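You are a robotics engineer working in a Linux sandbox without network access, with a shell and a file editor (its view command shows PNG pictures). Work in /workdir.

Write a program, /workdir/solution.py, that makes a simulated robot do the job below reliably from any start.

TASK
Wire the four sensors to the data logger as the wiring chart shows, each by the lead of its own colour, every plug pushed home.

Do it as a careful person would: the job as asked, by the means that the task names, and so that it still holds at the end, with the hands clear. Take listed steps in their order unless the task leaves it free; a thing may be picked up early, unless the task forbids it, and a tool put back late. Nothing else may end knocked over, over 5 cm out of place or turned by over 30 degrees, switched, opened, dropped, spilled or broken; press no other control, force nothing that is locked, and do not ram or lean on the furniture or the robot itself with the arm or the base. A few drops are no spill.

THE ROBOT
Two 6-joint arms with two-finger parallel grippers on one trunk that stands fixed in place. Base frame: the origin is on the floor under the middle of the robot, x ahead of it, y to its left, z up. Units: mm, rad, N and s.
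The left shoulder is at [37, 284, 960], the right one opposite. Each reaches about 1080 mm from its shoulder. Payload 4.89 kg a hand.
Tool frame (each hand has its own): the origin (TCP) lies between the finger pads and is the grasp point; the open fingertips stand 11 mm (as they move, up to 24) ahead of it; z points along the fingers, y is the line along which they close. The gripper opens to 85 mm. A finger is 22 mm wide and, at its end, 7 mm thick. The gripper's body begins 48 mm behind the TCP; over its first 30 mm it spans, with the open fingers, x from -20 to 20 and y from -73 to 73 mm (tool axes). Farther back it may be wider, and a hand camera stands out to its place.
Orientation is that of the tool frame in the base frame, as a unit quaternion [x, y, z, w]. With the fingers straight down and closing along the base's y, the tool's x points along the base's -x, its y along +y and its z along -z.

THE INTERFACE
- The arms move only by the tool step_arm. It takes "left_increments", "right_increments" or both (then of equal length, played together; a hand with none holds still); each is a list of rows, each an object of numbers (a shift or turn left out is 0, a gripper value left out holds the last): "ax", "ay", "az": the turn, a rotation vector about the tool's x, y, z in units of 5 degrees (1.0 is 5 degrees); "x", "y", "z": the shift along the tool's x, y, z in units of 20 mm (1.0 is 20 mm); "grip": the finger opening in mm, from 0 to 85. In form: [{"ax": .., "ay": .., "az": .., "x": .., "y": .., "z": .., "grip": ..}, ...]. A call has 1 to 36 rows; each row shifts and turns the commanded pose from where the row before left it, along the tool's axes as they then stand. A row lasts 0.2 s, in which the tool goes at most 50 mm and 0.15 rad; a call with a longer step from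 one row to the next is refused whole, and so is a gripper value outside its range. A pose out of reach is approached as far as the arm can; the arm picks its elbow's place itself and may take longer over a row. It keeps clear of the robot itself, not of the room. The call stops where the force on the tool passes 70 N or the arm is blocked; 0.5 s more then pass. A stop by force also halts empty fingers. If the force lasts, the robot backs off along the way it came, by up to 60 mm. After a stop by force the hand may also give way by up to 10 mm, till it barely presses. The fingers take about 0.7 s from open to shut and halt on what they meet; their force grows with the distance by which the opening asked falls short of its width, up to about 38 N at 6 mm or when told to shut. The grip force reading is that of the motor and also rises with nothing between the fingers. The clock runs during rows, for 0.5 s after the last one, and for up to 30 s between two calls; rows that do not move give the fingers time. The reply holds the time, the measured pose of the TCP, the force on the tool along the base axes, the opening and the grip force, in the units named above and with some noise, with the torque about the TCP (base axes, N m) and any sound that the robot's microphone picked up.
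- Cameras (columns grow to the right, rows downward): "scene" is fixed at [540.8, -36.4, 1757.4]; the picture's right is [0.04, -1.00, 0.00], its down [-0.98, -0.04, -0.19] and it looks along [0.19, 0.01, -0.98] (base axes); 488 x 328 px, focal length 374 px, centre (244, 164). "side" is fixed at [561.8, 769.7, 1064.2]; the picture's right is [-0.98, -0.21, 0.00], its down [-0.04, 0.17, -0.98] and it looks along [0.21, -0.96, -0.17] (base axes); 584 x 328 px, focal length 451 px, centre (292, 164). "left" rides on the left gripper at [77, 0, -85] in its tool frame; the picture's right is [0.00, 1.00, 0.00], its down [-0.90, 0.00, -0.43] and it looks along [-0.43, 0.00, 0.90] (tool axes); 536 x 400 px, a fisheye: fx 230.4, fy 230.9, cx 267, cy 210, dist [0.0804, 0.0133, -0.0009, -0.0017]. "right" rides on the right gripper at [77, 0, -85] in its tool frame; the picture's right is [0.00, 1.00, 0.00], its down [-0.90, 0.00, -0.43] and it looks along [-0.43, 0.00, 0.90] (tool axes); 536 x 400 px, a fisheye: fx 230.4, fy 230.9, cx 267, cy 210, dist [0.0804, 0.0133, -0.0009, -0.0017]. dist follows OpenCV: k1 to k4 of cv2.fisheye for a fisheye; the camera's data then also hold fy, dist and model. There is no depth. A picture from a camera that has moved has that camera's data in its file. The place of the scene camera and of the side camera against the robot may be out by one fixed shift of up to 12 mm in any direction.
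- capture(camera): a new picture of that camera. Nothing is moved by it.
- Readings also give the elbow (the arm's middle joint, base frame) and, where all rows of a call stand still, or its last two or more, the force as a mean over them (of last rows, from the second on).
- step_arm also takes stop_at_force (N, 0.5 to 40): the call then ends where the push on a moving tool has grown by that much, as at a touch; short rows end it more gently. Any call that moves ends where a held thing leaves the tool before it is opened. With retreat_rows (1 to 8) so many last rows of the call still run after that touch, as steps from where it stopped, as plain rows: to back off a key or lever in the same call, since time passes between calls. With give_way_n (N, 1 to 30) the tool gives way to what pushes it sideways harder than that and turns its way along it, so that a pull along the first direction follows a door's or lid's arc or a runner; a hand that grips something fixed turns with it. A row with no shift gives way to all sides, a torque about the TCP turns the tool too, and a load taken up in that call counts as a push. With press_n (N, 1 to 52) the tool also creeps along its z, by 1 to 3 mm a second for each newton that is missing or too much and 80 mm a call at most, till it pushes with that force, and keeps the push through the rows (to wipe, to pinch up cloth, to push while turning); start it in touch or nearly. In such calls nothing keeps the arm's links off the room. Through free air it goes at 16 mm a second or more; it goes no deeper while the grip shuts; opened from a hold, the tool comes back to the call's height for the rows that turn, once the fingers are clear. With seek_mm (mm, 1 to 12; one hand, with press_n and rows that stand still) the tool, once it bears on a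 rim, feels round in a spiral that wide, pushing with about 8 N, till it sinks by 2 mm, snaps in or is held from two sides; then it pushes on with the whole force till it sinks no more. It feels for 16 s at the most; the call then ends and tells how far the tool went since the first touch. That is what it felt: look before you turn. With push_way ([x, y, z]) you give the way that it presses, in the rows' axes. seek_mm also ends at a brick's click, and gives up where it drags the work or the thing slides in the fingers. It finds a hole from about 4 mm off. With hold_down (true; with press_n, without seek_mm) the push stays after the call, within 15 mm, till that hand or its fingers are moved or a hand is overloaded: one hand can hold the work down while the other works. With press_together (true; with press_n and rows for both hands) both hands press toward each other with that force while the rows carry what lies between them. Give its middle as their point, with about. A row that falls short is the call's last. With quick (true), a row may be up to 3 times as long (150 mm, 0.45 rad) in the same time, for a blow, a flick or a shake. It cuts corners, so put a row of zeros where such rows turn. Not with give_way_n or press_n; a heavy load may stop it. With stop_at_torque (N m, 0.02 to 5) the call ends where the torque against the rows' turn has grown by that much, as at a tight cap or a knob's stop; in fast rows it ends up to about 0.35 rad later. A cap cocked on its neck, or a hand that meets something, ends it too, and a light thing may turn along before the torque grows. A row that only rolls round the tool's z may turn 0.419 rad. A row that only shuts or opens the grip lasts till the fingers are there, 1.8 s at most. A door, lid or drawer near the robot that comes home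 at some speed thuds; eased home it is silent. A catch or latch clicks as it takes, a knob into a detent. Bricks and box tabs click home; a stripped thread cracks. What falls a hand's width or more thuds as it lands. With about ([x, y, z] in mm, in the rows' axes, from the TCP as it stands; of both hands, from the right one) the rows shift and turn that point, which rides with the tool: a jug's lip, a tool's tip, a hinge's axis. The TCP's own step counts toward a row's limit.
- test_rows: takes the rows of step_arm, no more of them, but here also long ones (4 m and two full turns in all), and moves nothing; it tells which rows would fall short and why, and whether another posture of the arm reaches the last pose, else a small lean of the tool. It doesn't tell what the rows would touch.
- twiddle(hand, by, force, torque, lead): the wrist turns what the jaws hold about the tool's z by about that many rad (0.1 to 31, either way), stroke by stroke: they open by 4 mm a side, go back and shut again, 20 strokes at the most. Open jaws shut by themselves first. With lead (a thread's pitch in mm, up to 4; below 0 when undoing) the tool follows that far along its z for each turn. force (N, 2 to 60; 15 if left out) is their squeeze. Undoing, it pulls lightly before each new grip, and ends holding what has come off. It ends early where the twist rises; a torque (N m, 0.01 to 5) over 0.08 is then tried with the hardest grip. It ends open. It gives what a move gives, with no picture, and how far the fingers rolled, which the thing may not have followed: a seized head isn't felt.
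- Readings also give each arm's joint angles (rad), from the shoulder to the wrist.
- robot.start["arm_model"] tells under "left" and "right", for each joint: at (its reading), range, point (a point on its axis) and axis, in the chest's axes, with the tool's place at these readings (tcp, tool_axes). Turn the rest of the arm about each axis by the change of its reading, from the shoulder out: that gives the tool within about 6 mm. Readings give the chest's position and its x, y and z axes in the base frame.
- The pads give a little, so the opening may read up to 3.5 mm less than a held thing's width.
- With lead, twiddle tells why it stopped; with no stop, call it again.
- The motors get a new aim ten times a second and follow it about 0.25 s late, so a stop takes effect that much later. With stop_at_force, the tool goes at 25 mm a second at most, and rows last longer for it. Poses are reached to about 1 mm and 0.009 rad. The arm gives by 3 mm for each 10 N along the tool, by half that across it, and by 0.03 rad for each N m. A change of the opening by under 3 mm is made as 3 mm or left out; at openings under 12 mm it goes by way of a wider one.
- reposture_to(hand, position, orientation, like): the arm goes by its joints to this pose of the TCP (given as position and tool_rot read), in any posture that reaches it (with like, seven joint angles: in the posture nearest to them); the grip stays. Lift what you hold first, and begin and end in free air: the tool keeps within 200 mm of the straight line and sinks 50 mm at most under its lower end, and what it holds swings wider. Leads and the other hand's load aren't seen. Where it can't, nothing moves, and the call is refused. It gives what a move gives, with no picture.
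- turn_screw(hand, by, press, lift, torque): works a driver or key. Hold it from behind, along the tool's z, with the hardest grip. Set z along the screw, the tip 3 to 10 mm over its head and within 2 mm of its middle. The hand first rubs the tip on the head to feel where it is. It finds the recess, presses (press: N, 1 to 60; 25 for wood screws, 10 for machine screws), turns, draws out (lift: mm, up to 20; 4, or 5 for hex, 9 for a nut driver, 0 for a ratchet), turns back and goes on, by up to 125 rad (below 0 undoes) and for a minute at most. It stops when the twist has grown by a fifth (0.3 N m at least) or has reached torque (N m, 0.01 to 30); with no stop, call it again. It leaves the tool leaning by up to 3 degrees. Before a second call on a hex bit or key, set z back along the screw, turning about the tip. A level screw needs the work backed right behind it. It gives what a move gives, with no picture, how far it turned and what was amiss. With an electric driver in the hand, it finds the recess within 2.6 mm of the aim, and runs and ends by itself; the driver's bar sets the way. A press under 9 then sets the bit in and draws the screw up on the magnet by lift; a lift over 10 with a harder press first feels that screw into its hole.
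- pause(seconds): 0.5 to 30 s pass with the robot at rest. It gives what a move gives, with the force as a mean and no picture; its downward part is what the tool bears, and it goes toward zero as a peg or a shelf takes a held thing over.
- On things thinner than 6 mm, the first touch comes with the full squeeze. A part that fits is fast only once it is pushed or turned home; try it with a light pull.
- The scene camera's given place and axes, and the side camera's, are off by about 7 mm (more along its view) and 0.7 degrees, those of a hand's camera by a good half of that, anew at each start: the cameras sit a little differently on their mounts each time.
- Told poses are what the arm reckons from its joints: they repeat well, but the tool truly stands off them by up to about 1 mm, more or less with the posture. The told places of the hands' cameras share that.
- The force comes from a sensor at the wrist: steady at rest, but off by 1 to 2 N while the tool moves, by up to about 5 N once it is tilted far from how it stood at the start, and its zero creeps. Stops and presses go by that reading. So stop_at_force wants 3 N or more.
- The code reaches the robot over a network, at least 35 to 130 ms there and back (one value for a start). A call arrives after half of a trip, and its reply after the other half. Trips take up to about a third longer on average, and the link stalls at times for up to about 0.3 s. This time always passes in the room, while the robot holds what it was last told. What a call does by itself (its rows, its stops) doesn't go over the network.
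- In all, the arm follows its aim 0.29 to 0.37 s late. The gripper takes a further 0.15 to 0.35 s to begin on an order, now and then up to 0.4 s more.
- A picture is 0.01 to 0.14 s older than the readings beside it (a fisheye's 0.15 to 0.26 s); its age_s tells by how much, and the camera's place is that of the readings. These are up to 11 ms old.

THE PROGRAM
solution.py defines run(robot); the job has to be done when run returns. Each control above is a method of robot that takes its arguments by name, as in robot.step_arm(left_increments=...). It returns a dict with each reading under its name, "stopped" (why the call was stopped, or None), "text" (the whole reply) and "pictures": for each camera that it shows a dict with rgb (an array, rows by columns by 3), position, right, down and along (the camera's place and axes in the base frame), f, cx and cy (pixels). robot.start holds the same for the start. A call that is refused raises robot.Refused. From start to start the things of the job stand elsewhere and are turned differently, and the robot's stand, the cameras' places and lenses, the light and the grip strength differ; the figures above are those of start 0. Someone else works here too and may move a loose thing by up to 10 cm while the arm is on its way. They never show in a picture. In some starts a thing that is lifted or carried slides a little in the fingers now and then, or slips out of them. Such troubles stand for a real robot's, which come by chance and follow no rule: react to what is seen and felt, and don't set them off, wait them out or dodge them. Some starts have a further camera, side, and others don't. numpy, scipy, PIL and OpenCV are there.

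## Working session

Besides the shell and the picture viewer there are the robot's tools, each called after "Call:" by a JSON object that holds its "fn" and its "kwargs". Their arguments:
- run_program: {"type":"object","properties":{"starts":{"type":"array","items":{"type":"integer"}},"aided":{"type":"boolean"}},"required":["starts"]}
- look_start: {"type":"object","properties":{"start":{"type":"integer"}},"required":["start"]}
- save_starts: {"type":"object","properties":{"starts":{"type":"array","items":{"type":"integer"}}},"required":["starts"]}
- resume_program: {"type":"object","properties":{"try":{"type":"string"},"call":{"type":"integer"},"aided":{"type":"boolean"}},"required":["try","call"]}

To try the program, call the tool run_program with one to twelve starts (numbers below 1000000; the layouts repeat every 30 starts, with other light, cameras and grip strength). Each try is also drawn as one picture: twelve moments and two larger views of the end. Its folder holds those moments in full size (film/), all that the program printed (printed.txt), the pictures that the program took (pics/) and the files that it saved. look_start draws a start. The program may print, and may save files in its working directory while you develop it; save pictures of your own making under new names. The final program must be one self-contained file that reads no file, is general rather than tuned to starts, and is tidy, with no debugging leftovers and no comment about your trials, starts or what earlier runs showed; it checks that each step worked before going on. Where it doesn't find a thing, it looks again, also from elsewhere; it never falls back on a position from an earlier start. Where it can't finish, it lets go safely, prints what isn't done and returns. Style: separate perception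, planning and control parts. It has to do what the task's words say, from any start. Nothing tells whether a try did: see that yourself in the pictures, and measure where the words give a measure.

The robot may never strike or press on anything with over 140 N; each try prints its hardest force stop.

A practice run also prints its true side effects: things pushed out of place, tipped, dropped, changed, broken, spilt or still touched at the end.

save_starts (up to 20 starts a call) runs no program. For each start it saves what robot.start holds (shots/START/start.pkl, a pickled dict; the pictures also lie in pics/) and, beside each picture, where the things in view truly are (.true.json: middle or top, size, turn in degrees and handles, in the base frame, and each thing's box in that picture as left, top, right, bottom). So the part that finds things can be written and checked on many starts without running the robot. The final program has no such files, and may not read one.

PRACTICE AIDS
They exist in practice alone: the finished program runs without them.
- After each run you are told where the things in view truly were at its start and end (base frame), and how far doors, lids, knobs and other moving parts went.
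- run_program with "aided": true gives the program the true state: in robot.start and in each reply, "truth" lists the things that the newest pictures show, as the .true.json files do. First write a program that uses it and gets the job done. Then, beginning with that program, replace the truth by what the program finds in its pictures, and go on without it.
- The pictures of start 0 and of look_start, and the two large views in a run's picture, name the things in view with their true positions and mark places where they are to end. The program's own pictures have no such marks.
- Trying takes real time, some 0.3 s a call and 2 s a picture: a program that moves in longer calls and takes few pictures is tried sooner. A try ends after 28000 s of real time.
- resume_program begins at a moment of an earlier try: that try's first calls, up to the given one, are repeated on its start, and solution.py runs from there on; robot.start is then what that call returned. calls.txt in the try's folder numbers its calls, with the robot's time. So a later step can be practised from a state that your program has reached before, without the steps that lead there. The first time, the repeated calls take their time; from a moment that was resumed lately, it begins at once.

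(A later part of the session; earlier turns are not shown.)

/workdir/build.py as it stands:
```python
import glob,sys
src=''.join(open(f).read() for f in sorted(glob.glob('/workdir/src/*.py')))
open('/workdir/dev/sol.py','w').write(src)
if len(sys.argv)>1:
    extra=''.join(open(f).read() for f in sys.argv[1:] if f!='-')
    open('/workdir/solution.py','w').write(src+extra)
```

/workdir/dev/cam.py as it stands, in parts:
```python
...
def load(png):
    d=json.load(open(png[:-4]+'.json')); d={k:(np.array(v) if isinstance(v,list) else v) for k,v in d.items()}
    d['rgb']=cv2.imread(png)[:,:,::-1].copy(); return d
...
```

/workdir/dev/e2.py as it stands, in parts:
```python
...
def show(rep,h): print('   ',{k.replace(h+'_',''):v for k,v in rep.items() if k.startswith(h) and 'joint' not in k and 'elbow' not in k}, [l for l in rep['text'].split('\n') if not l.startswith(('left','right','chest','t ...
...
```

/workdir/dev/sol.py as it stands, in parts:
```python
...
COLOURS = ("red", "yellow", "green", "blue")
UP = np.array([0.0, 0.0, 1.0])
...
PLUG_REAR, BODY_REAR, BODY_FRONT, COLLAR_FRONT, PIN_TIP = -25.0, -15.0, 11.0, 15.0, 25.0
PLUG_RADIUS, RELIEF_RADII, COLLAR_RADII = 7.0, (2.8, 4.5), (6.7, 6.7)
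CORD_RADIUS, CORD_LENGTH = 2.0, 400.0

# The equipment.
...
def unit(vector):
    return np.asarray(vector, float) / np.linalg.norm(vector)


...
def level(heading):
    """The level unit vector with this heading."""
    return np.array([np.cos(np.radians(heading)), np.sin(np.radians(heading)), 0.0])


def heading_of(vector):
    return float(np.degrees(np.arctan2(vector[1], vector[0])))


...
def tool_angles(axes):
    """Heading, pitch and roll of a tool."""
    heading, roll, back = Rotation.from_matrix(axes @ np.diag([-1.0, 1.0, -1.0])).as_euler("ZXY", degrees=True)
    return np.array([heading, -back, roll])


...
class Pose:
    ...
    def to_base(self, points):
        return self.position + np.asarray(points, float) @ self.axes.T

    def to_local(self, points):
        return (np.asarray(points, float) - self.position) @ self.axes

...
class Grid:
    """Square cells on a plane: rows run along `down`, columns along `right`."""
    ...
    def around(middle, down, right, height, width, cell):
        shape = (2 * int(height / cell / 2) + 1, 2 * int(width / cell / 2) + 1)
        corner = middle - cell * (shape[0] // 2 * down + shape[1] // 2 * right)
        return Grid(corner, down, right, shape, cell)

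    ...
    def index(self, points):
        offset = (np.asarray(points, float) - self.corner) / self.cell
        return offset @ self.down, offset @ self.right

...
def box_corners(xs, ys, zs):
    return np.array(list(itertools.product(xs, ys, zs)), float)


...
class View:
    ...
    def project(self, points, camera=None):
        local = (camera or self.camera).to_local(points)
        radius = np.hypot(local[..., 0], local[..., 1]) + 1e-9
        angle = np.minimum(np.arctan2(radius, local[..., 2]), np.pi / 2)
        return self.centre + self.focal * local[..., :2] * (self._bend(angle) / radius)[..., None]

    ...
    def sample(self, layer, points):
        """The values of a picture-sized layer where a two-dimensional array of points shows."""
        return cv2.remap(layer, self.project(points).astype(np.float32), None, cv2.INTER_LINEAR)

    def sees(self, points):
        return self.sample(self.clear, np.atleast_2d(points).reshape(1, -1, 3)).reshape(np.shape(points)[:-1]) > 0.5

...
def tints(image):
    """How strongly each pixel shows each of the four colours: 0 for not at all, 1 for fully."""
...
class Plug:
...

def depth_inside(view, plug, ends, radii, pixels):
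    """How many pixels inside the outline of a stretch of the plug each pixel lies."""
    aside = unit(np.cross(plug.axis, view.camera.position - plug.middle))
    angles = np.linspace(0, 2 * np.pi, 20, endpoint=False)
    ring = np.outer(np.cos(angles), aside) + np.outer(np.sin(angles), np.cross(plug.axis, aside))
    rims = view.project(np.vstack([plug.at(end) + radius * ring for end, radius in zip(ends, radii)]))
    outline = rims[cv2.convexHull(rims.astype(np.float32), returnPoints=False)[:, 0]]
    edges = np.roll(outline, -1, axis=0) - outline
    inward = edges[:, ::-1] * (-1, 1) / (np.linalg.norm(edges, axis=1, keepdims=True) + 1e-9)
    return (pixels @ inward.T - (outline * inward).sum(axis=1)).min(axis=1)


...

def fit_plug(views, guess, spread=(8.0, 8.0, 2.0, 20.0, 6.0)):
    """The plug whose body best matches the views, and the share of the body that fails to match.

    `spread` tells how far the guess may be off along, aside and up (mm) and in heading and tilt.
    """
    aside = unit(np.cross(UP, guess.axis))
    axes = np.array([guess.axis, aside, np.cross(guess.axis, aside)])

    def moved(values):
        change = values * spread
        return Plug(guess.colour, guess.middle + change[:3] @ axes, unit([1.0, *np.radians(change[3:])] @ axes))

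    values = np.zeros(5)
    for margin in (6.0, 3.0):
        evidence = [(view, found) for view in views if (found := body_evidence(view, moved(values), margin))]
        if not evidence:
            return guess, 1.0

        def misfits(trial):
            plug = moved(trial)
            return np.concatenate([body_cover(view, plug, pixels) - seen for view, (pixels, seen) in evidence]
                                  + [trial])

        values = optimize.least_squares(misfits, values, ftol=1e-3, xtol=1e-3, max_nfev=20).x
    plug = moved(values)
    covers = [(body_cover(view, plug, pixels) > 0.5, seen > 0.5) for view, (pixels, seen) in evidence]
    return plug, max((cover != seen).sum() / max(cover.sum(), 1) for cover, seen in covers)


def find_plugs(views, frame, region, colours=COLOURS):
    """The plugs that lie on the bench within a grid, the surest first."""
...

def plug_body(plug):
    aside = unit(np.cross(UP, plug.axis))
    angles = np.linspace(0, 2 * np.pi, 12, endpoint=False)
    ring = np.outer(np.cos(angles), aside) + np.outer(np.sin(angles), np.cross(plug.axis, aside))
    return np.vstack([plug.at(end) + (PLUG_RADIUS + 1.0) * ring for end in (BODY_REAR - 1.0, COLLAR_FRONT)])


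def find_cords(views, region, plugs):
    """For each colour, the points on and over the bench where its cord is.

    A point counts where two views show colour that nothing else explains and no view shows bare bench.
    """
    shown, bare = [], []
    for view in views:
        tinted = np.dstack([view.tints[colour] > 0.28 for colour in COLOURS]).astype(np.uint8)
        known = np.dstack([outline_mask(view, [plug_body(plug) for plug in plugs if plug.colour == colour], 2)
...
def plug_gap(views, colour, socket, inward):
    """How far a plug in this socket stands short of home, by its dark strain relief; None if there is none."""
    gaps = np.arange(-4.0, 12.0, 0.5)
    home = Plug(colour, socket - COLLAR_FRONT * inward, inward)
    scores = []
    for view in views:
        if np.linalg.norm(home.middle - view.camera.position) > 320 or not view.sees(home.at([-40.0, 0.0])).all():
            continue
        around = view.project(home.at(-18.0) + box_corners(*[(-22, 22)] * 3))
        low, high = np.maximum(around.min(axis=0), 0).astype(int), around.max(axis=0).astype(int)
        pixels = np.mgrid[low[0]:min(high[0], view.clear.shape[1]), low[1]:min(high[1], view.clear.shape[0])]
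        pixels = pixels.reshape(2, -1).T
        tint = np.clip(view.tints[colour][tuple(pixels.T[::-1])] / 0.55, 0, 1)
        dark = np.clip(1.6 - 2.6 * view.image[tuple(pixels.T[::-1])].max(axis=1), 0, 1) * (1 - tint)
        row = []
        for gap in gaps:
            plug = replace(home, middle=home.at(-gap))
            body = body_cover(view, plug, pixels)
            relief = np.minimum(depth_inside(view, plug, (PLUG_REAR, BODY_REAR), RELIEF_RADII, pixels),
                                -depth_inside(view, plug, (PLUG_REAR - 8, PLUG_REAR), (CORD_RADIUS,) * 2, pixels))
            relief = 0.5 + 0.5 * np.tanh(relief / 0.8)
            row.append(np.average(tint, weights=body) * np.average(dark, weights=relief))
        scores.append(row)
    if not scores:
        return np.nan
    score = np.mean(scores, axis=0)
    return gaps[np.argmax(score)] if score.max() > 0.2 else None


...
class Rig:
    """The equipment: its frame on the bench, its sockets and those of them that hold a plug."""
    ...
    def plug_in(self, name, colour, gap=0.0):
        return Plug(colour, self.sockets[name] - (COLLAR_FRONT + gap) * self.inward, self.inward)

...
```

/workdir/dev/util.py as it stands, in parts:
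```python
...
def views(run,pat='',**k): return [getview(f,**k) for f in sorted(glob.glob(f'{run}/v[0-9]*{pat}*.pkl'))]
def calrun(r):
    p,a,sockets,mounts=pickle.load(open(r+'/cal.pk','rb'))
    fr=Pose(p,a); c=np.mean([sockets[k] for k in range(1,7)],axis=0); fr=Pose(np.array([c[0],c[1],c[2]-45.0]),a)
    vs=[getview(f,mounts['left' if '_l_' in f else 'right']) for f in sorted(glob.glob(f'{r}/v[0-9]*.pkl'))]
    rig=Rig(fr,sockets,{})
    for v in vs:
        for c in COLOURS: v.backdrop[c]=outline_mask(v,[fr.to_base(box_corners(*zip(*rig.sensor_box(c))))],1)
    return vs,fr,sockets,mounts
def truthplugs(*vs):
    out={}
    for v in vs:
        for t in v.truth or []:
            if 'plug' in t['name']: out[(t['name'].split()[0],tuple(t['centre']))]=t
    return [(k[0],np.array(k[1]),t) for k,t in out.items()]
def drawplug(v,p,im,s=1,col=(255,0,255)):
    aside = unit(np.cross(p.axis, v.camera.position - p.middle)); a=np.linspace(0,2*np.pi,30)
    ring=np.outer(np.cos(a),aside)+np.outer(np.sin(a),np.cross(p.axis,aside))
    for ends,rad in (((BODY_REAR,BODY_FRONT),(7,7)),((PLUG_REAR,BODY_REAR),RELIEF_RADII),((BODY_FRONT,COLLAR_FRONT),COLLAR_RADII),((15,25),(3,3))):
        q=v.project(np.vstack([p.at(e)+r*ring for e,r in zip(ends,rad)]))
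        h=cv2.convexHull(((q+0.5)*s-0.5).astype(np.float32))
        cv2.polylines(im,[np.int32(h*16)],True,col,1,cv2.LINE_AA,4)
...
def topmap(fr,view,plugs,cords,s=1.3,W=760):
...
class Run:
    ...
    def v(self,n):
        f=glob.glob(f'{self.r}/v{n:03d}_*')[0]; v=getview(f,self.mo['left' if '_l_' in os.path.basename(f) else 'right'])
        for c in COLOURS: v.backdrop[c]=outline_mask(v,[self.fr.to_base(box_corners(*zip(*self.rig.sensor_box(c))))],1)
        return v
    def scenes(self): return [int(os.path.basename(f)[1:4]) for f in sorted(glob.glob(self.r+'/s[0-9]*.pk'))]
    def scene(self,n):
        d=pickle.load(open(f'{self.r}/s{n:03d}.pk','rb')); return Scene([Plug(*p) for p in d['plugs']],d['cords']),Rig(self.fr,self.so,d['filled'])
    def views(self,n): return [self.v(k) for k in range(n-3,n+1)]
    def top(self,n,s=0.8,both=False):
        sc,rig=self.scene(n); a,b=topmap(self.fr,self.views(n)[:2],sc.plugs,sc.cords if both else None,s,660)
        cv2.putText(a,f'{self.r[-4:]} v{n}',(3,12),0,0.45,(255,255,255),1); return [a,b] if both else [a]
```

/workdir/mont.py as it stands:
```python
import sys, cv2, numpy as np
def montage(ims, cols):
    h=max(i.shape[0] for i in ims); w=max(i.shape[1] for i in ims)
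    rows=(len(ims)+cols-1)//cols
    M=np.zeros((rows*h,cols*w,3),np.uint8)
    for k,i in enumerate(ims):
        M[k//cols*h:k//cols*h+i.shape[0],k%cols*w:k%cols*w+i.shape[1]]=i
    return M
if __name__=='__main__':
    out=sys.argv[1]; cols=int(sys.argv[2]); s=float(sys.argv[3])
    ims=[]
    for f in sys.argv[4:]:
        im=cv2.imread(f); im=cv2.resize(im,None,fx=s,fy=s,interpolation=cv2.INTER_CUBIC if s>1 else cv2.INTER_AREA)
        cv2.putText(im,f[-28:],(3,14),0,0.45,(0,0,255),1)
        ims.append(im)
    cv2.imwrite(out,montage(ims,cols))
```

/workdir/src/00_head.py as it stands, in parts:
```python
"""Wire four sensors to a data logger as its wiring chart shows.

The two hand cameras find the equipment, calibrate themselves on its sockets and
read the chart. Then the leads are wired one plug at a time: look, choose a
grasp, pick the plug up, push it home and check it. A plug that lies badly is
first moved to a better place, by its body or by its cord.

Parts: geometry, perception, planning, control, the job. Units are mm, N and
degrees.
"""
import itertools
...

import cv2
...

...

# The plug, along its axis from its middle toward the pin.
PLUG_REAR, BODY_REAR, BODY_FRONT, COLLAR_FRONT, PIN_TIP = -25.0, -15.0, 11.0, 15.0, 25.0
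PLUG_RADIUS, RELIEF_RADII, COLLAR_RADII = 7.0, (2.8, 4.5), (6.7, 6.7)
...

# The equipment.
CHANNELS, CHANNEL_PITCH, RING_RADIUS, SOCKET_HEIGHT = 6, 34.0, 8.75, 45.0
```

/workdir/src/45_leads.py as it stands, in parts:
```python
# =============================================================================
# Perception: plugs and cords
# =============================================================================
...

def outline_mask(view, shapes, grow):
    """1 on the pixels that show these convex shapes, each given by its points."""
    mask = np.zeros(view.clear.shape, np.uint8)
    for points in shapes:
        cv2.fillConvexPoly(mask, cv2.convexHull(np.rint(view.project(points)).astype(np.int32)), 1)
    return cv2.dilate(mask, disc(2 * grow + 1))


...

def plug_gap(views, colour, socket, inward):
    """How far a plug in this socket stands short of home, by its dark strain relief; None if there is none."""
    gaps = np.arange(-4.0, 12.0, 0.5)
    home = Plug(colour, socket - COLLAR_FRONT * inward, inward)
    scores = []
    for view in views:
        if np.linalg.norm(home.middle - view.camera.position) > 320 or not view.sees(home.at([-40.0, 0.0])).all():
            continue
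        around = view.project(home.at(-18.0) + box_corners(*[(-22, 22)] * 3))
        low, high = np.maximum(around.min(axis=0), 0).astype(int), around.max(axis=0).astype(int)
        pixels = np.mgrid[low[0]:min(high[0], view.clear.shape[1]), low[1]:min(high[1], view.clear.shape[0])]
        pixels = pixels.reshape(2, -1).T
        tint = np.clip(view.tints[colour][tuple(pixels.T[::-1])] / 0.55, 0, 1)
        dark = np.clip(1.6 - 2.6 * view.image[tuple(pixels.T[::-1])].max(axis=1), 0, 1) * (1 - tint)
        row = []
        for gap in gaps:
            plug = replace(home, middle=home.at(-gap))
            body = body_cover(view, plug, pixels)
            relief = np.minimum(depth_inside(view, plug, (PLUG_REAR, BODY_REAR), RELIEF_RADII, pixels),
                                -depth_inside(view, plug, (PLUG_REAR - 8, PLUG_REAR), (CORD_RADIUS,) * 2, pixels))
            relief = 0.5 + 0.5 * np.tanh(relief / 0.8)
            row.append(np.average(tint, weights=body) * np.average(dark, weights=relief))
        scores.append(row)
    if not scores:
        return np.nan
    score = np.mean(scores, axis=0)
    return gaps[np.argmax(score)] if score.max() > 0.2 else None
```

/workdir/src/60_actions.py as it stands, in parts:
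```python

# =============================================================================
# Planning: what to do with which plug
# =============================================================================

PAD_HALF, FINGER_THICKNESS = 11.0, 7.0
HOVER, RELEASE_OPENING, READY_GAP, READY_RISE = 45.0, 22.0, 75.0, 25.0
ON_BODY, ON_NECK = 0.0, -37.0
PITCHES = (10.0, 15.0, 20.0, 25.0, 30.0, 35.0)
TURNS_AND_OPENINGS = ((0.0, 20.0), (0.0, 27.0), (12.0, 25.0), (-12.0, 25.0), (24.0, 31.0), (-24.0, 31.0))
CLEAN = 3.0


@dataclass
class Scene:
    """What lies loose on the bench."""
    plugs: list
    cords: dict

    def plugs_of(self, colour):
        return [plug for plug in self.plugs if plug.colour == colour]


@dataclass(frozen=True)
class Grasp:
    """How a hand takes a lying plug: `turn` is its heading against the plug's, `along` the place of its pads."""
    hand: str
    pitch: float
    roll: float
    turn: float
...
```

View /workdir/v/a.png

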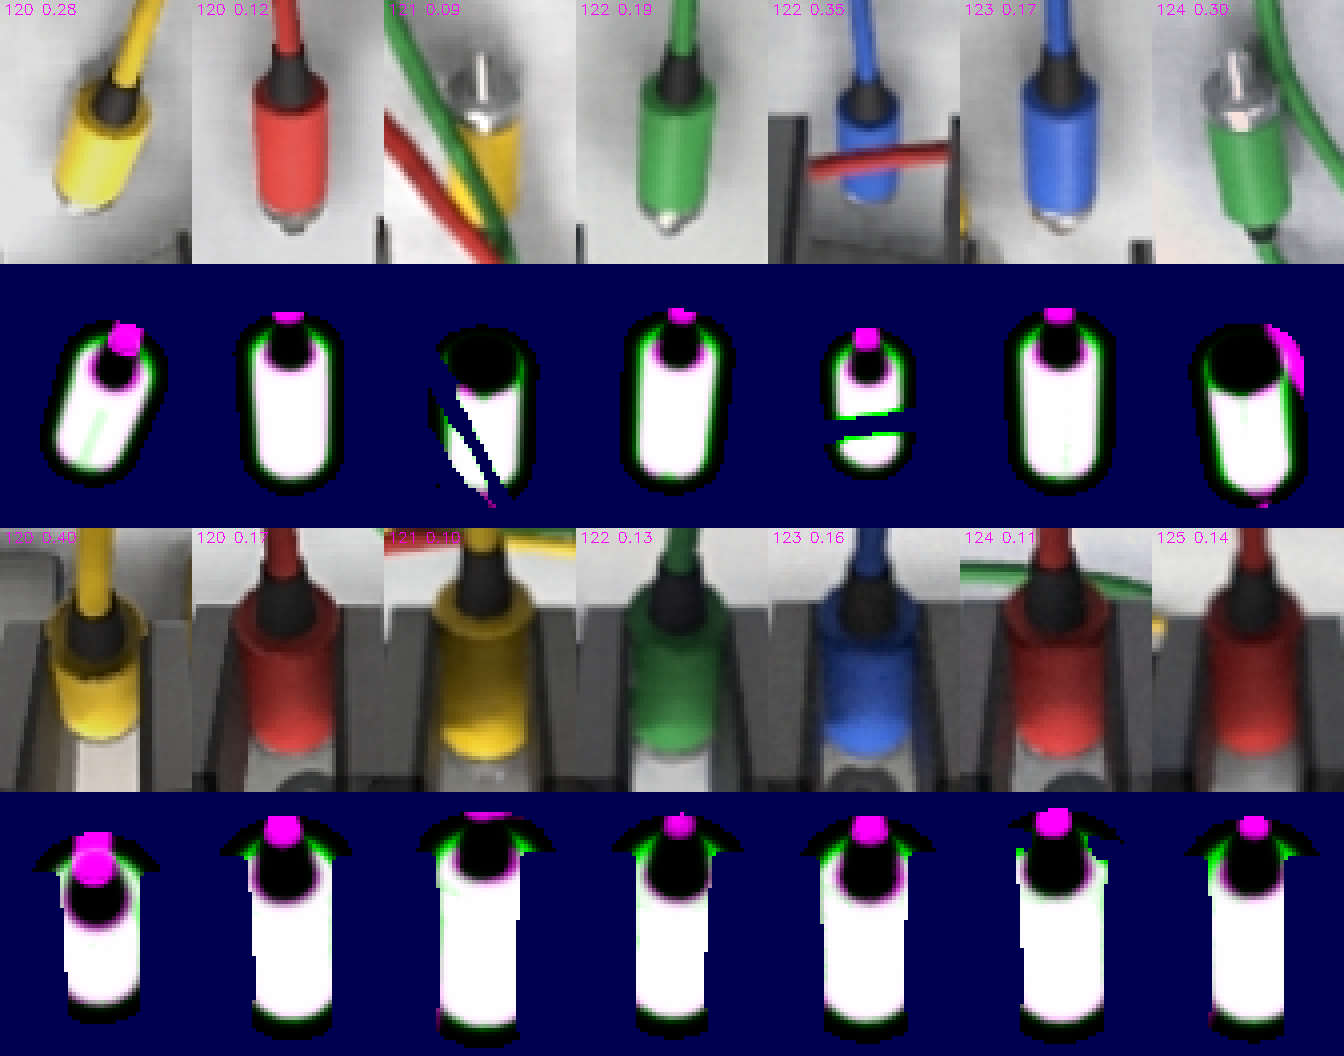

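```bash
cd /workdir; python3 - <<'E'
s=open('src/45_leads.py').read()
a=s.index("def depth_inside("); b=s.index("def fit_plug(")
s=s[:a]+'''def plug_rims(plug, part):
    """Points on the rims of a part of a plug; the part lists each rim's place along the axis and its radius."""
    aside = unit(np.cross(UP, plug.axis))
    angles = np.linspace(0, 2 * np.pi, 20, endpoint=False)
    ring = np.outer(np.cos(angles), aside) + np.outer(np.sin(angles), np.cross(plug.axis, aside))
    return np.vstack([plug.at(along) + radius * ring for along, radius in part])


def depth_inside(view, plug, part, pixels):
    """How many pixels inside the outline of a part of the plug each pixel lies."""
    rims = view.project(plug_rims(plug, part))
    outline = rims[cv2.convexHull(rims.astype(np.float32), returnPoints=False)[:, 0]]
    edges = np.roll(outline, -1, axis=0) - outline
    inward = edges[:, ::-1] * (-1, 1) / (np.linalg.norm(edges, axis=1, keepdims=True) + 1e-9)
    return (pixels @ inward.T - (outline * inward).sum(axis=1)).min(axis=1)


def body_cover(view, plug, pixels):
    """The share of each pixel that would show the colour of the plug's body or of the start of its cord."""
    depth = depth_inside(view, plug, BODY, pixels)
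    lens = (view.camera.position - plug.middle) @ plug.axis
    if lens < BODY_REAR:
        depth = np.maximum(np.minimum(depth, -depth_inside(view, plug, RELIEF, pixels)),
                           depth_inside(view, plug, CORD_START, pixels))
    elif lens > BODY_FRONT:
        depth = np.minimum(depth, -depth_inside(view, plug, COLLAR, pixels))
    return 0.5 + 0.5 * np.tanh(depth / 1.0)


def body_evidence(view, plug, margin):
    """The pixels in and around the plug's body that nothing hides, and how much of its colour they show."""
    corners = view.project(plug.middle + box_corners(*[(-22, 22)] * 3))
    low = np.maximum(corners.min(axis=0), 0).astype(int)
    high = np.minimum(corners.max(axis=0), view.clear.shape[::-1]).astype(int)
    pixels = np.mgrid[low[0]:max(low[0], high[0]), low[1]:max(low[1], high[1])].reshape(2, -1).T
    scale = view.focal[0] / np.linalg.norm(plug.middle - view.camera.position)
    depth = depth_inside(view, plug, BODY, pixels) / scale
    at = tuple(pixels.T[::-1])
    foreign = np.max([view.tints[colour][at] for colour in COLOURS if colour != plug.colour], axis=0) > 0.3
    keep = (depth > -margin) & (view.clear[at] > 0) & ~foreign & (view.backdrop[plug.colour][at] == 0)
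    tint, core = view.tints[plug.colour][at], depth > 2.0
    if not core.any() or keep[core].mean() < 0.4 or np.percentile(tint[core & keep], 70) < 0.3:
        return None
    return pixels[keep], np.clip(tint[keep] / np.percentile(tint[core & keep], 70) * 1.4 - 0.2, 0, 1)


'''+s[b:]
a=s.index("def plug_body("); b=s.index("def find_cords(")
s=s[:a]+'''def plug_body(plug):
    return plug_rims(plug, ((BODY_REAR - 1.0, PLUG_RADIUS + 1.0), (COLLAR_FRONT, PLUG_RADIUS + 1.0)))


'''+s[b:]
s=s.replace('''            relief = np.minimum(depth_inside(view, plug, (PLUG_REAR, BODY_REAR), RELIEF_RADII, pixels),
                                -depth_inside(view, plug, (PLUG_REAR - 8, PLUG_REAR), (CORD_RADIUS,) * 2, pixels))''','''            relief = np.minimum(depth_inside(view, plug, RELIEF, pixels), -depth_inside(view, plug, CORD_START, pixels))''')
open('src/45_leads.py','w').write(s)
s=open('src/00_head.py').read()
s=s.replace('''PLUG_RADIUS, RELIEF_RADII, COLLAR_RADII = 7.0, (2.8, 4.5), (6.7, 6.7)
CORD_RADIUS, CORD_LENGTH = 2.0, 400.0
''','''PLUG_RADIUS, CORD_RADIUS, CORD_LENGTH = 7.0, 2.0, 400.0

# Its parts, as the place and the radius of each of their rims.
BODY = ((BODY_REAR, 6.0), (BODY_REAR + 2.0, 6.8), (BODY_FRONT, 6.8))
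COLLAR = ((BODY_FRONT, 6.7), (COLLAR_FRONT, 6.7))
RELIEF = ((PLUG_REAR, 2.6), (BODY_REAR, 3.9))
CORD_START = ((PLUG_REAR - 12.0, CORD_RADIUS), (PLUG_REAR, CORD_RADIUS))
''')
open('src/00_head.py','w').write(s)
s=open('dev/util.py').read()
a=s.index("    aside = unit(np.cross(p.axis, v.camera"); b=s.index("        h=cv2.convexHull(((q+0.5)")
s=s[:a]+"    for part in (BODY,RELIEF,COLLAR,((15,3),(25,3))):\n        q=v.project(plug_rims(p,part))\n"+s[b:]
open('dev/util.py','w').write(s)
E
python3 build.py; cat > /tmp/c.py <<'E'
import sys; sys.path.insert(0,'/workdir/dev')
from util import *
import sol
sets=pickle.load(open('/tmp/sets.pk','rb'))
items=[(v,p,k) for k in sets for v,p,r in sets[k]]
def setp(x):
    sol.BODY=((x[0],x[1]),(x[0]+x[2],x[3]),(x[4],x[5])); sol.RELIEF=((x[6],x[7]),(x[0],x[8])); sol.CORD_START=((x[6]-12,x[9]),(x[6],x[9])); sol.COLLAR=((x[4],x[10]),(15,x[10]))
x=np.array([-15,6,2,6.8,11,6.8,-25,2.6,3.9,2,6.7],float)
for it in range(3):
    setp(x)
    fits=[(v,)+fit_plug([v],p,spread=(3,1,0.05 if k=='hover' else 0.1,3,0.1 if k=='hover' else 0.5))+(k,) for v,p,k in items]
    ms={k:np.sort([m for v,q,m,kk in fits if kk==k]) for k in sets}
    for k in ms: print(k,ms[k][[0,len(ms[k])//2,-6,-4,-3,-2,-1]])
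    ev=[(v,q,body_evidence(v,q,3.0)) for v,q,m,k in fits if m<0.3]
    def res(y):
        setp(y); return np.concatenate([body_cover(v,q,e[0])-e[1] for v,q,e in ev])
    x=optimize.least_squares(res,x,diff_step=0.01,max_nfev=6).x; print(x)
E
python3 /tmp/c.py
```

```text
hover [0.05 0.1  0.17 0.22 0.24 0.26 1.  ]
hand [0.04 0.06 0.09 0.1  0.1  0.13 0.14]
[-15.42   3.55   1.84   6.54  10.88   6.66 -24.49   3.63   3.9    2.17   6.6 ]
hover [0.03 0.07 0.15 0.2  0.22 0.22 1.  ]
hand [0.02 0.04 0.07 0.08 0.1  0.1  0.11]
[-15.41  -2.16   1.87   6.54  10.85   6.64 -24.55   3.61   3.91   2.23   6.47]
hover [0.03 0.07 0.14 0.19 0.21 0.22 1.  ]
hand [0.02 0.04 0.07 0.08 0.09 0.1  0.11]
[-15.42  -0.63   1.88   6.54  10.85   6.63 -24.56   3.6    3.91   2.23   6.41]
```

```bash
cd /workdir; python3 - <<'E'
s=open('src/00_head.py').read()
s=s.replace("= -25.0, -15.0, 11.0, 15.0, 25.0","= -25.0, -14.0, 11.0, 15.0, 25.0")
a=s.index("BODY = (("); b=s.index("# The equipment")
s=s[:a]+'''BODY = ((BODY_REAR, 6.6), (BODY_FRONT - 0.5, 6.6))
COLLAR = ((BODY_FRONT - 0.5, 6.5), (COLLAR_FRONT, 6.5))
RELIEF = ((PLUG_REAR, 3.6), (BODY_REAR - 1.5, 3.9))
CORD_START = ((PLUG_REAR - 12.0, 2.2), (PLUG_REAR, 2.2))

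'''+s[b:]
open('src/00_head.py','w').write(s)
E
python3 build.py; cat > /tmp/c.py <<'E'
import sys; sys.path.insert(0,'/workdir/dev')
from util import *
sets=pickle.load(open('/tmp/sets.pk','rb'))
out=[]
for v,p,r in sets['hand']:
    T=v.tool; pit=np.radians(tool_angles(T.axes)[1])
    z={10:21,20:21.3,25:22.3,30:23.3,35:24.1}.get(int(round(np.degrees(pit)/5)*5),21.3)+0.8
    g=Plug(p.colour,T.to_base([-0.5,0,z]),level(0))
    q,m=fit_plug([v],g,spread=(3,1,0.15,1,0.6)); out.append([*(q.middle-p.middle),*(g.middle-p.middle),np.degrees(q.axis[1]),np.degrees(q.axis[2]),m])
out=np.array(out); print(np.median(out,0)); print(out.std(0)); print(np.abs(out).max(0))
out=[]
for r in sorted(glob.glob('runs/009*')):
    R=Run(r); n=R.scenes()[0]; vs=R.views(n); fr=R.fr
    bench = Grid.around(fr.to_base([-150.0, 0.0, 0.0]), -fr.axes[:, 0], -fr.axes[:, 1], 320, 860, 1.0)
    tp=truthplugs(*vs)
    for p in find_plugs(vs,fr,bench):
        t=min(tp,key=lambda t:np.linalg.norm(t[1]-p.middle)); d=p.middle-t[1]; out.append([d@p.axis,d[2]])
out=np.array(out); print(len(out),np.median(out,0),out.std(0))
ims=[]
for r in sorted(glob.glob('runs/006*')+glob.glob('runs/007*')):
    vs,fr,so,mo=calrun(r); vs=[v for v in vs if v.tool.position[2]>860 and v.tool.position[0]<fr.position[0]-90 and tool_angles(v.tool.axes)[1]<25][-4:]
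    a=topmap(fr,vs,[],None,0.55,720)[0]; cv2.putText(a,r[-3:],(3,160),0,0.45,(255,0,255),1); ims.append(a)
cv2.imwrite('v/a.png',np.vstack([np.hstack(ims[i:i+4]) for i in range(0,16,4)]))
E
python3 /tmp/c.py
```

```text
[ 0.98  0.38  0.36 -0.23  0.22  0.35 -0.26  0.28  0.05]
[1.5  0.75 0.88 1.55 0.63 0.88 0.44 0.59 0.02]
[5.64 2.6  2.4  4.54 2.23 2.39 0.99 1.83 0.1 ]
48 [0.08 0.15] [0.93 0.65]Traceback (most recent call last):
  File "/tmp/c.py", line 21, in <module>
    vs,fr,so,mo=calrun(r); vs=[v for v in vs if v.tool.position[2]>860 and v.tool.position[0]<fr.position[0]-90 and tool_angles(v.tool.axes)[1]<25][-4:]
                ~~~~~~^^^
  File "/workdir/dev/util.py", line 20, in calrun
    p,a,sockets,mounts=pickle.load(open(r+'/cal.pk','rb'))
                                   ~~~~^^^^^^^^^^^^^^^^^^
FileNotFoundError: [Errno 2] No such file or directory: 'runs/006_start120/cal.pk'
```

View /workdir/v/a.png

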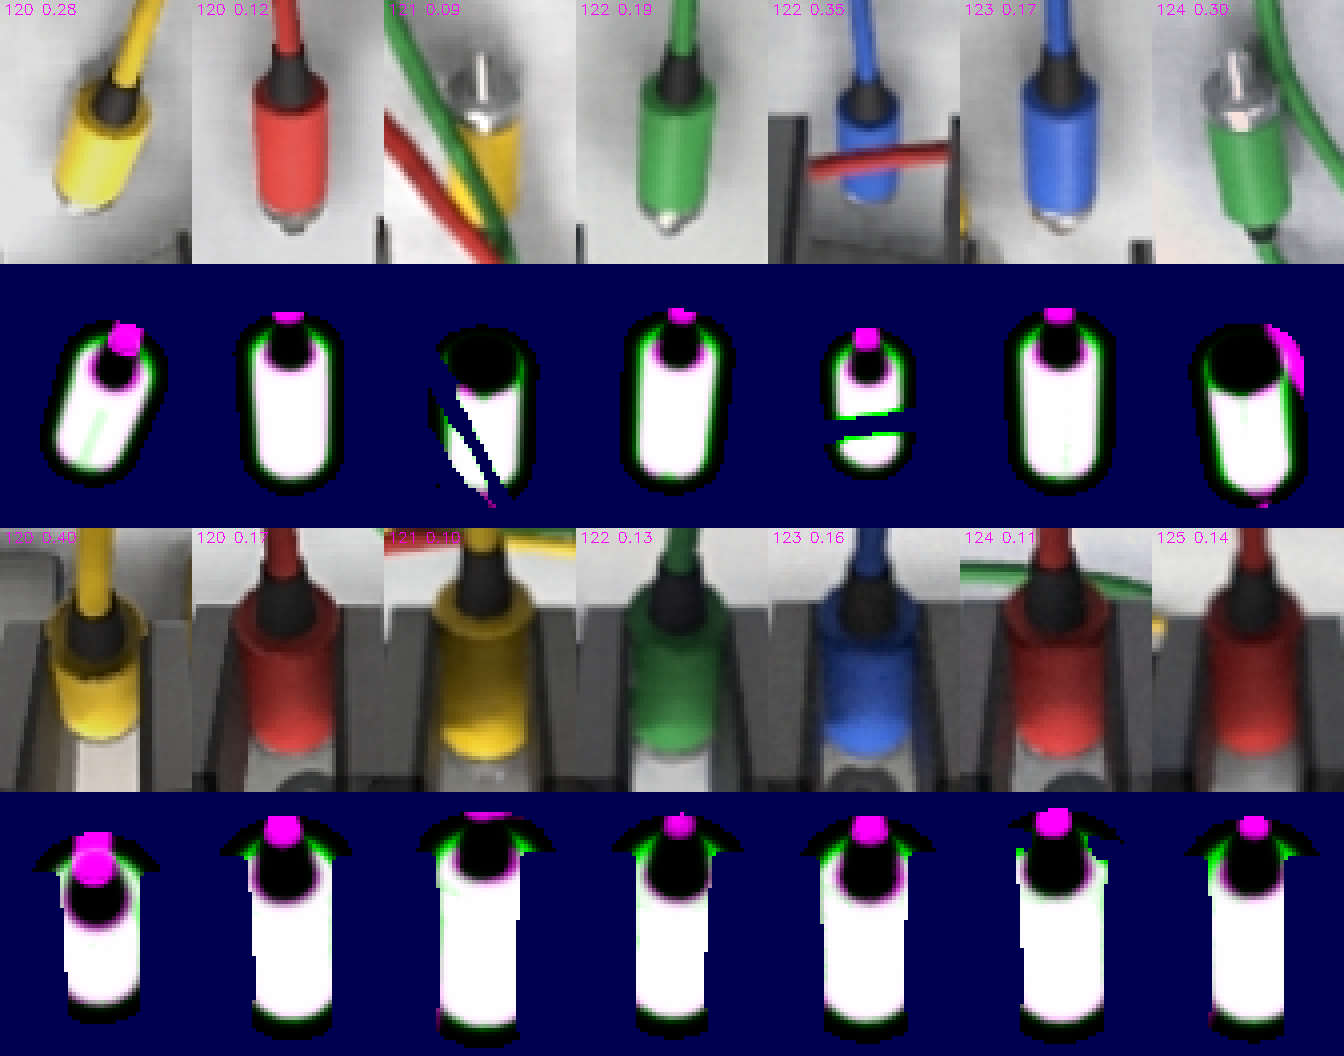

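```bash
cd /workdir; python3 - <<'E'
s=open('src/45_leads.py').read()
a=s.index("def outline_mask("); b=s.index("def plug_gap(")
cords=s[a:b]; gap=s[b:]
s=s[:a].rstrip()+"\n\n\n"+gap
s=s.replace("# Perception: plugs and cords","# Perception: plugs")
open('src/45_leads.py','w').write(s)
open('src/47_cords.py','w').write('''

# =============================================================================
# Perception: cords and the bench as a whole
# =============================================================================

COURSE_STEP, HANGING = 6.0, 10.0


@dataclass(frozen=True, eq=False)
class LooseEnd:
    """A plug on the bench, the course of its cord, and for each step of that whether another lead lies over it."""
    plug: Plug
    course: np.ndarray
    crossed: np.ndarray


@dataclass
class Scene:
    """What is not yet wired, and the points of each colour's cord."""
    ends: list
    cords: dict

    def ends_of(self, colour):
        return [end for end in self.ends if end.plug.colour == colour]


'''+cords+'''def trace_cord(points, start, direction):
    """The course of a cord through its points, from a place on it and in a direction."""
    course = [start]
    while len(course) * COURSE_STEP < CORD_LENGTH and len(points):
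        offsets = (points - course[-1]) * (1.0, 1.0, 0.6)
        distances = np.linalg.norm(offsets, axis=1) + 1e-9
        ahead = offsets @ direction / distances
        cones = ((distances > 4.0) & (distances < reach) & (ahead > cone)
                 for reach, cone in ((12.0, 0.6), (26.0, 0.85), (16.0, 0.0)))
        near = next((cone for cone in cones if cone.sum() >= 2), None)
        if near is None:
            break
        aim = np.average(points[near], axis=0, weights=np.exp(3.0 * ahead[near]))
        direction = unit((aim - course[-1]) * (1.0, 1.0, 0.6))
        course.append(course[-1] + COURSE_STEP * unit(aim - course[-1]))
        points = points[np.linalg.norm(points - course[-2], axis=1) > 4.0]
    return np.array(course)


def overhead_view(views, point):
    """Of the views that show a point, the one that looks down on it most steeply; None if none shows it."""
    return max((view for view in views if view.sees(point)), default=None,
               key=lambda view: unit(view.camera.position - point)[2])


def find_crossings(views, colour, course, cords):
    """For each step of a course, whether another cord hangs over it or hides it by lying across it."""
    others = np.vstack([points for other, points in cords.items() if other != colour])
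    crossed = np.zeros(len(course), bool)
    for k, (point, onward) in enumerate(zip(course, np.diff(course, axis=0))):
        above = others[np.linalg.norm((others - point)[:, :2], axis=1) < 4.5, 2] - point[2]
        view = overhead_view(views, point) if len(above) else None
        if (above > HANGING).sum() >= 3:
            crossed[k] = True
        elif view is not None:
            patch = Grid.around(point, unit(onward), unit(np.cross(UP, onward)), COURSE_STEP + 1, 8.0, 0.5).points()
            own = view.sample(view.tints[colour], patch).max(axis=1)
            foreign = np.max([view.sample(view.tints[c], patch).max(axis=1) for c in COLOURS if c != colour], axis=0)
            crossed[k] = ((own < 0.2) & (foreign > 0.4)).any()
    return crossed


def find_cord_piece(view, piece):
    """A short piece of lying cord, given as a plug, shifted sideways to where the view shows it; None if it doesn't."""
    patch = Grid.around(piece.middle, piece.axis, unit(np.cross(UP, piece.axis)), 12.0, 24.0, 0.5)
    profile = view.sample(view.tints[piece.colour] * view.clear, patch.points()).mean(axis=0)
    profile = ndimage.gaussian_filter1d(profile, 2.0)
    column = np.argmax(profile * (1.0 - 0.5 * np.linspace(-1, 1, len(profile)) ** 2))
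    return replace(piece, middle=patch.point(patch.shape[0] // 2, column)) if profile[column] > 0.3 else None


def find_bench_edge(views, frame):
    """The place of the bench's front edge in the bench frame: where its light top ends."""
    strip = Grid.around(frame.to_base([-250.0, 0.0, 0.0]), -frame.axes[:, 0], frame.axes[:, 1], 300, 400, 2.0)
    points = strip.points()
    seen = sum(view.sample(view.clear, points).sum(axis=1) for view in views)
    light = sum((view.sample(view.clear, points) * (view.sample(view.image, points).min(axis=2) > 0.55)).sum(axis=1)
                for view in views)
    on_bench = (light > 0.3 * seen) & (seen > 20)
    return frame.to_local(strip.point(np.argmin(np.append(on_bench, False)), 0))[0]


def settled(plug, frame):
    """The plug laid flat on the bench, unless it clearly rests on something."""
    height = frame.to_local(plug.middle)[2] - PLUG_RADIUS
    if height > 2.0:
        return plug
    return Plug(plug.colour, plug.middle - height * UP, level(heading_of(plug.axis)))


def read_bench(views, frame, edge, seated):
    """The loose plugs and all cords, given the place of the bench's edge and the plugs that sit in sockets."""
    def region(cell, margin):
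        middle = frame.to_base([edge / 2, 0.0, 0.0])
        return Grid.around(middle, -frame.axes[:, 0], -frame.axes[:, 1], 2 * margin - edge, 860, cell)

    plugs = [settled(plug, frame) for plug in find_plugs(views, frame, region(1.0, 30.0))
             if frame.to_local(plug.middle)[0] > edge]
    cords = find_cords(views, region(2.0, -2.0), plugs + seated)
    ends = []
    for plug in plugs:
        onward = trace_cord(cords[plug.colour], plug.at(PLUG_REAR) - 3.0 * UP, -plug.axis)
        course = np.vstack([plug.at(np.arange(PLUG_REAR + COURSE_STEP, BODY_FRONT, COURSE_STEP)[::-1]), onward])
        ends.append(LooseEnd(plug, course, find_crossings(views, plug.colour, course, cords)))
    return Scene(ends, cords)
''')
s=open('src/60_actions.py').read()
a=s.index("@dataclass\nclass Scene"); b=s.index("@dataclass(frozen=True)\nclass Grasp")
open('src/60_actions.py','w').write(s[:a]+s[b:])
s=open('dev/util.py').read()
a=s.index("    def scene(self,n):"); b=s.index("    def views(self,n)")
s=s[:a]+'''    def scene(self,n):
        d=pickle.load(open(f'{self.r}/s{n:03d}.pk','rb'))
        ends=[LooseEnd(Plug(*p[:3]),*(p[3:] or (None,None))) for p in d['plugs']]; sc=Scene(ends,d['cords']); sc.plugs=[e.plug for e in ends]
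        return sc,Rig(self.fr,self.so,d['filled'])
    def rescene(self,n):
        sc,rig=self.scene(n); vs=self.views(n); e=find_bench_edge(vs,self.fr)
        sc=read_bench(vs,self.fr,e,[rig.plug_in(k,c) for k,c in rig.filled.items()]); sc.plugs=[e.plug for e in sc.ends]; sc.edge=e
        return sc,rig
    def traces(self,n,sc,s=0.8):
        a,b=topmap(self.fr,self.views(n)[:2],sc.plugs,sc.cords,s,660)
        g=Grid.around(self.fr.to_base([-120,0,4]),-self.fr.axes[:,0],-self.fr.axes[:,1],300,660,1/s)
        for e in sc.ends:
            P=np.stack(g.index(e.course)[::-1],1); cv2.polylines(b,[np.int32(P)],False,(0,0,0),1)
            for q in P[e.crossed]: cv2.circle(a,tuple(np.int32(q)),4,(0,0,0),1)
        cv2.putText(a,f'{self.r[-4:]} v{n}',(3,12),0,0.45,(255,255,255),1); return a,b
'''+s[b:]
open('dev/util.py','w').write(s)
E
python3 build.py; cat > dev/tr.py <<'E'
import sys; sys.path.insert(0,'/workdir/dev')
from util import *
ims=[]
for a in sys.argv[1:]:
    r,n=a.split(':'); n=int(n); R=Run(r); t=time.time(); sc,rig=R.rescene(n); print(a,'edge %.0f'%sc.edge,'%.1fs'%(time.time()-t),[(e.plug.colour[0],len(e.course),list(map(int,np.where(e.crossed)[0]))) for e in sc.ends])
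    ims.append(np.vstack(R.traces(n,sc)))
while len(ims)%3: ims.append(ims[0]*0)
cv2.imwrite('/workdir/v/a.png',np.vstack([np.hstack(ims[i:i+3]) for i in range(0,len(ims),3)]))
E
python3 dev/tr.py 009_start121:20 009_start121:26 009_start121:38 009_start122:73 009_start124:82 009_start124:20
```

```text
009_start121:20 edge -240 4.8s [('b', 68, []), ('b', 69, []), ('r', 69, [24, 25]), ('g', 68, [34, 35]), ('g', 37, []), ('r', 69, [48, 49]), ('y', 69, []), ('y', 69, [])]
009_start121:26 edge -240 5.0s [('b', 68, []), ('b', 68, []), ('g', 35, []), ('g', 23, []), ('y', 69, []), ('r', 13, []), ('y', 69, [])]
009_start121:38 edge -240 5.3s [('b', 68, []), ('b', 68, []), ('y', 31, [0, 1, 2, 3, 4, 5, 6, 18, 19, 20]), ('g', 38, []), ('g', 70, [9, 10, 11, 12, 13, 14, 15, 16, 17, 18, 20, 21, 22, 23, 24, 28, 29, 30, 36, 37, 38])]
009_start122:73 edge -240 5.3s [('b', 69, [3, 4, 5, 6, 7])]
009_start124:82 edge -240 6.0s [('y', 24, [9, 10]), ('y', 31, [7, 8]), ('b', 14, [0, 1]), ('b', 6, []), ('g', 43, [32, 34, 35, 36, 38, 39])]
009_start124:20 edge -240 4.0s [('r', 68, []), ('g', 70, []), ('r', 68, []), ('g', 69, []), ('b', 69, [49, 50]), ('y', 69, [24, 25]), ('y', 69, [47, 48, 49]), ('b', 69, [23, 24])]
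```

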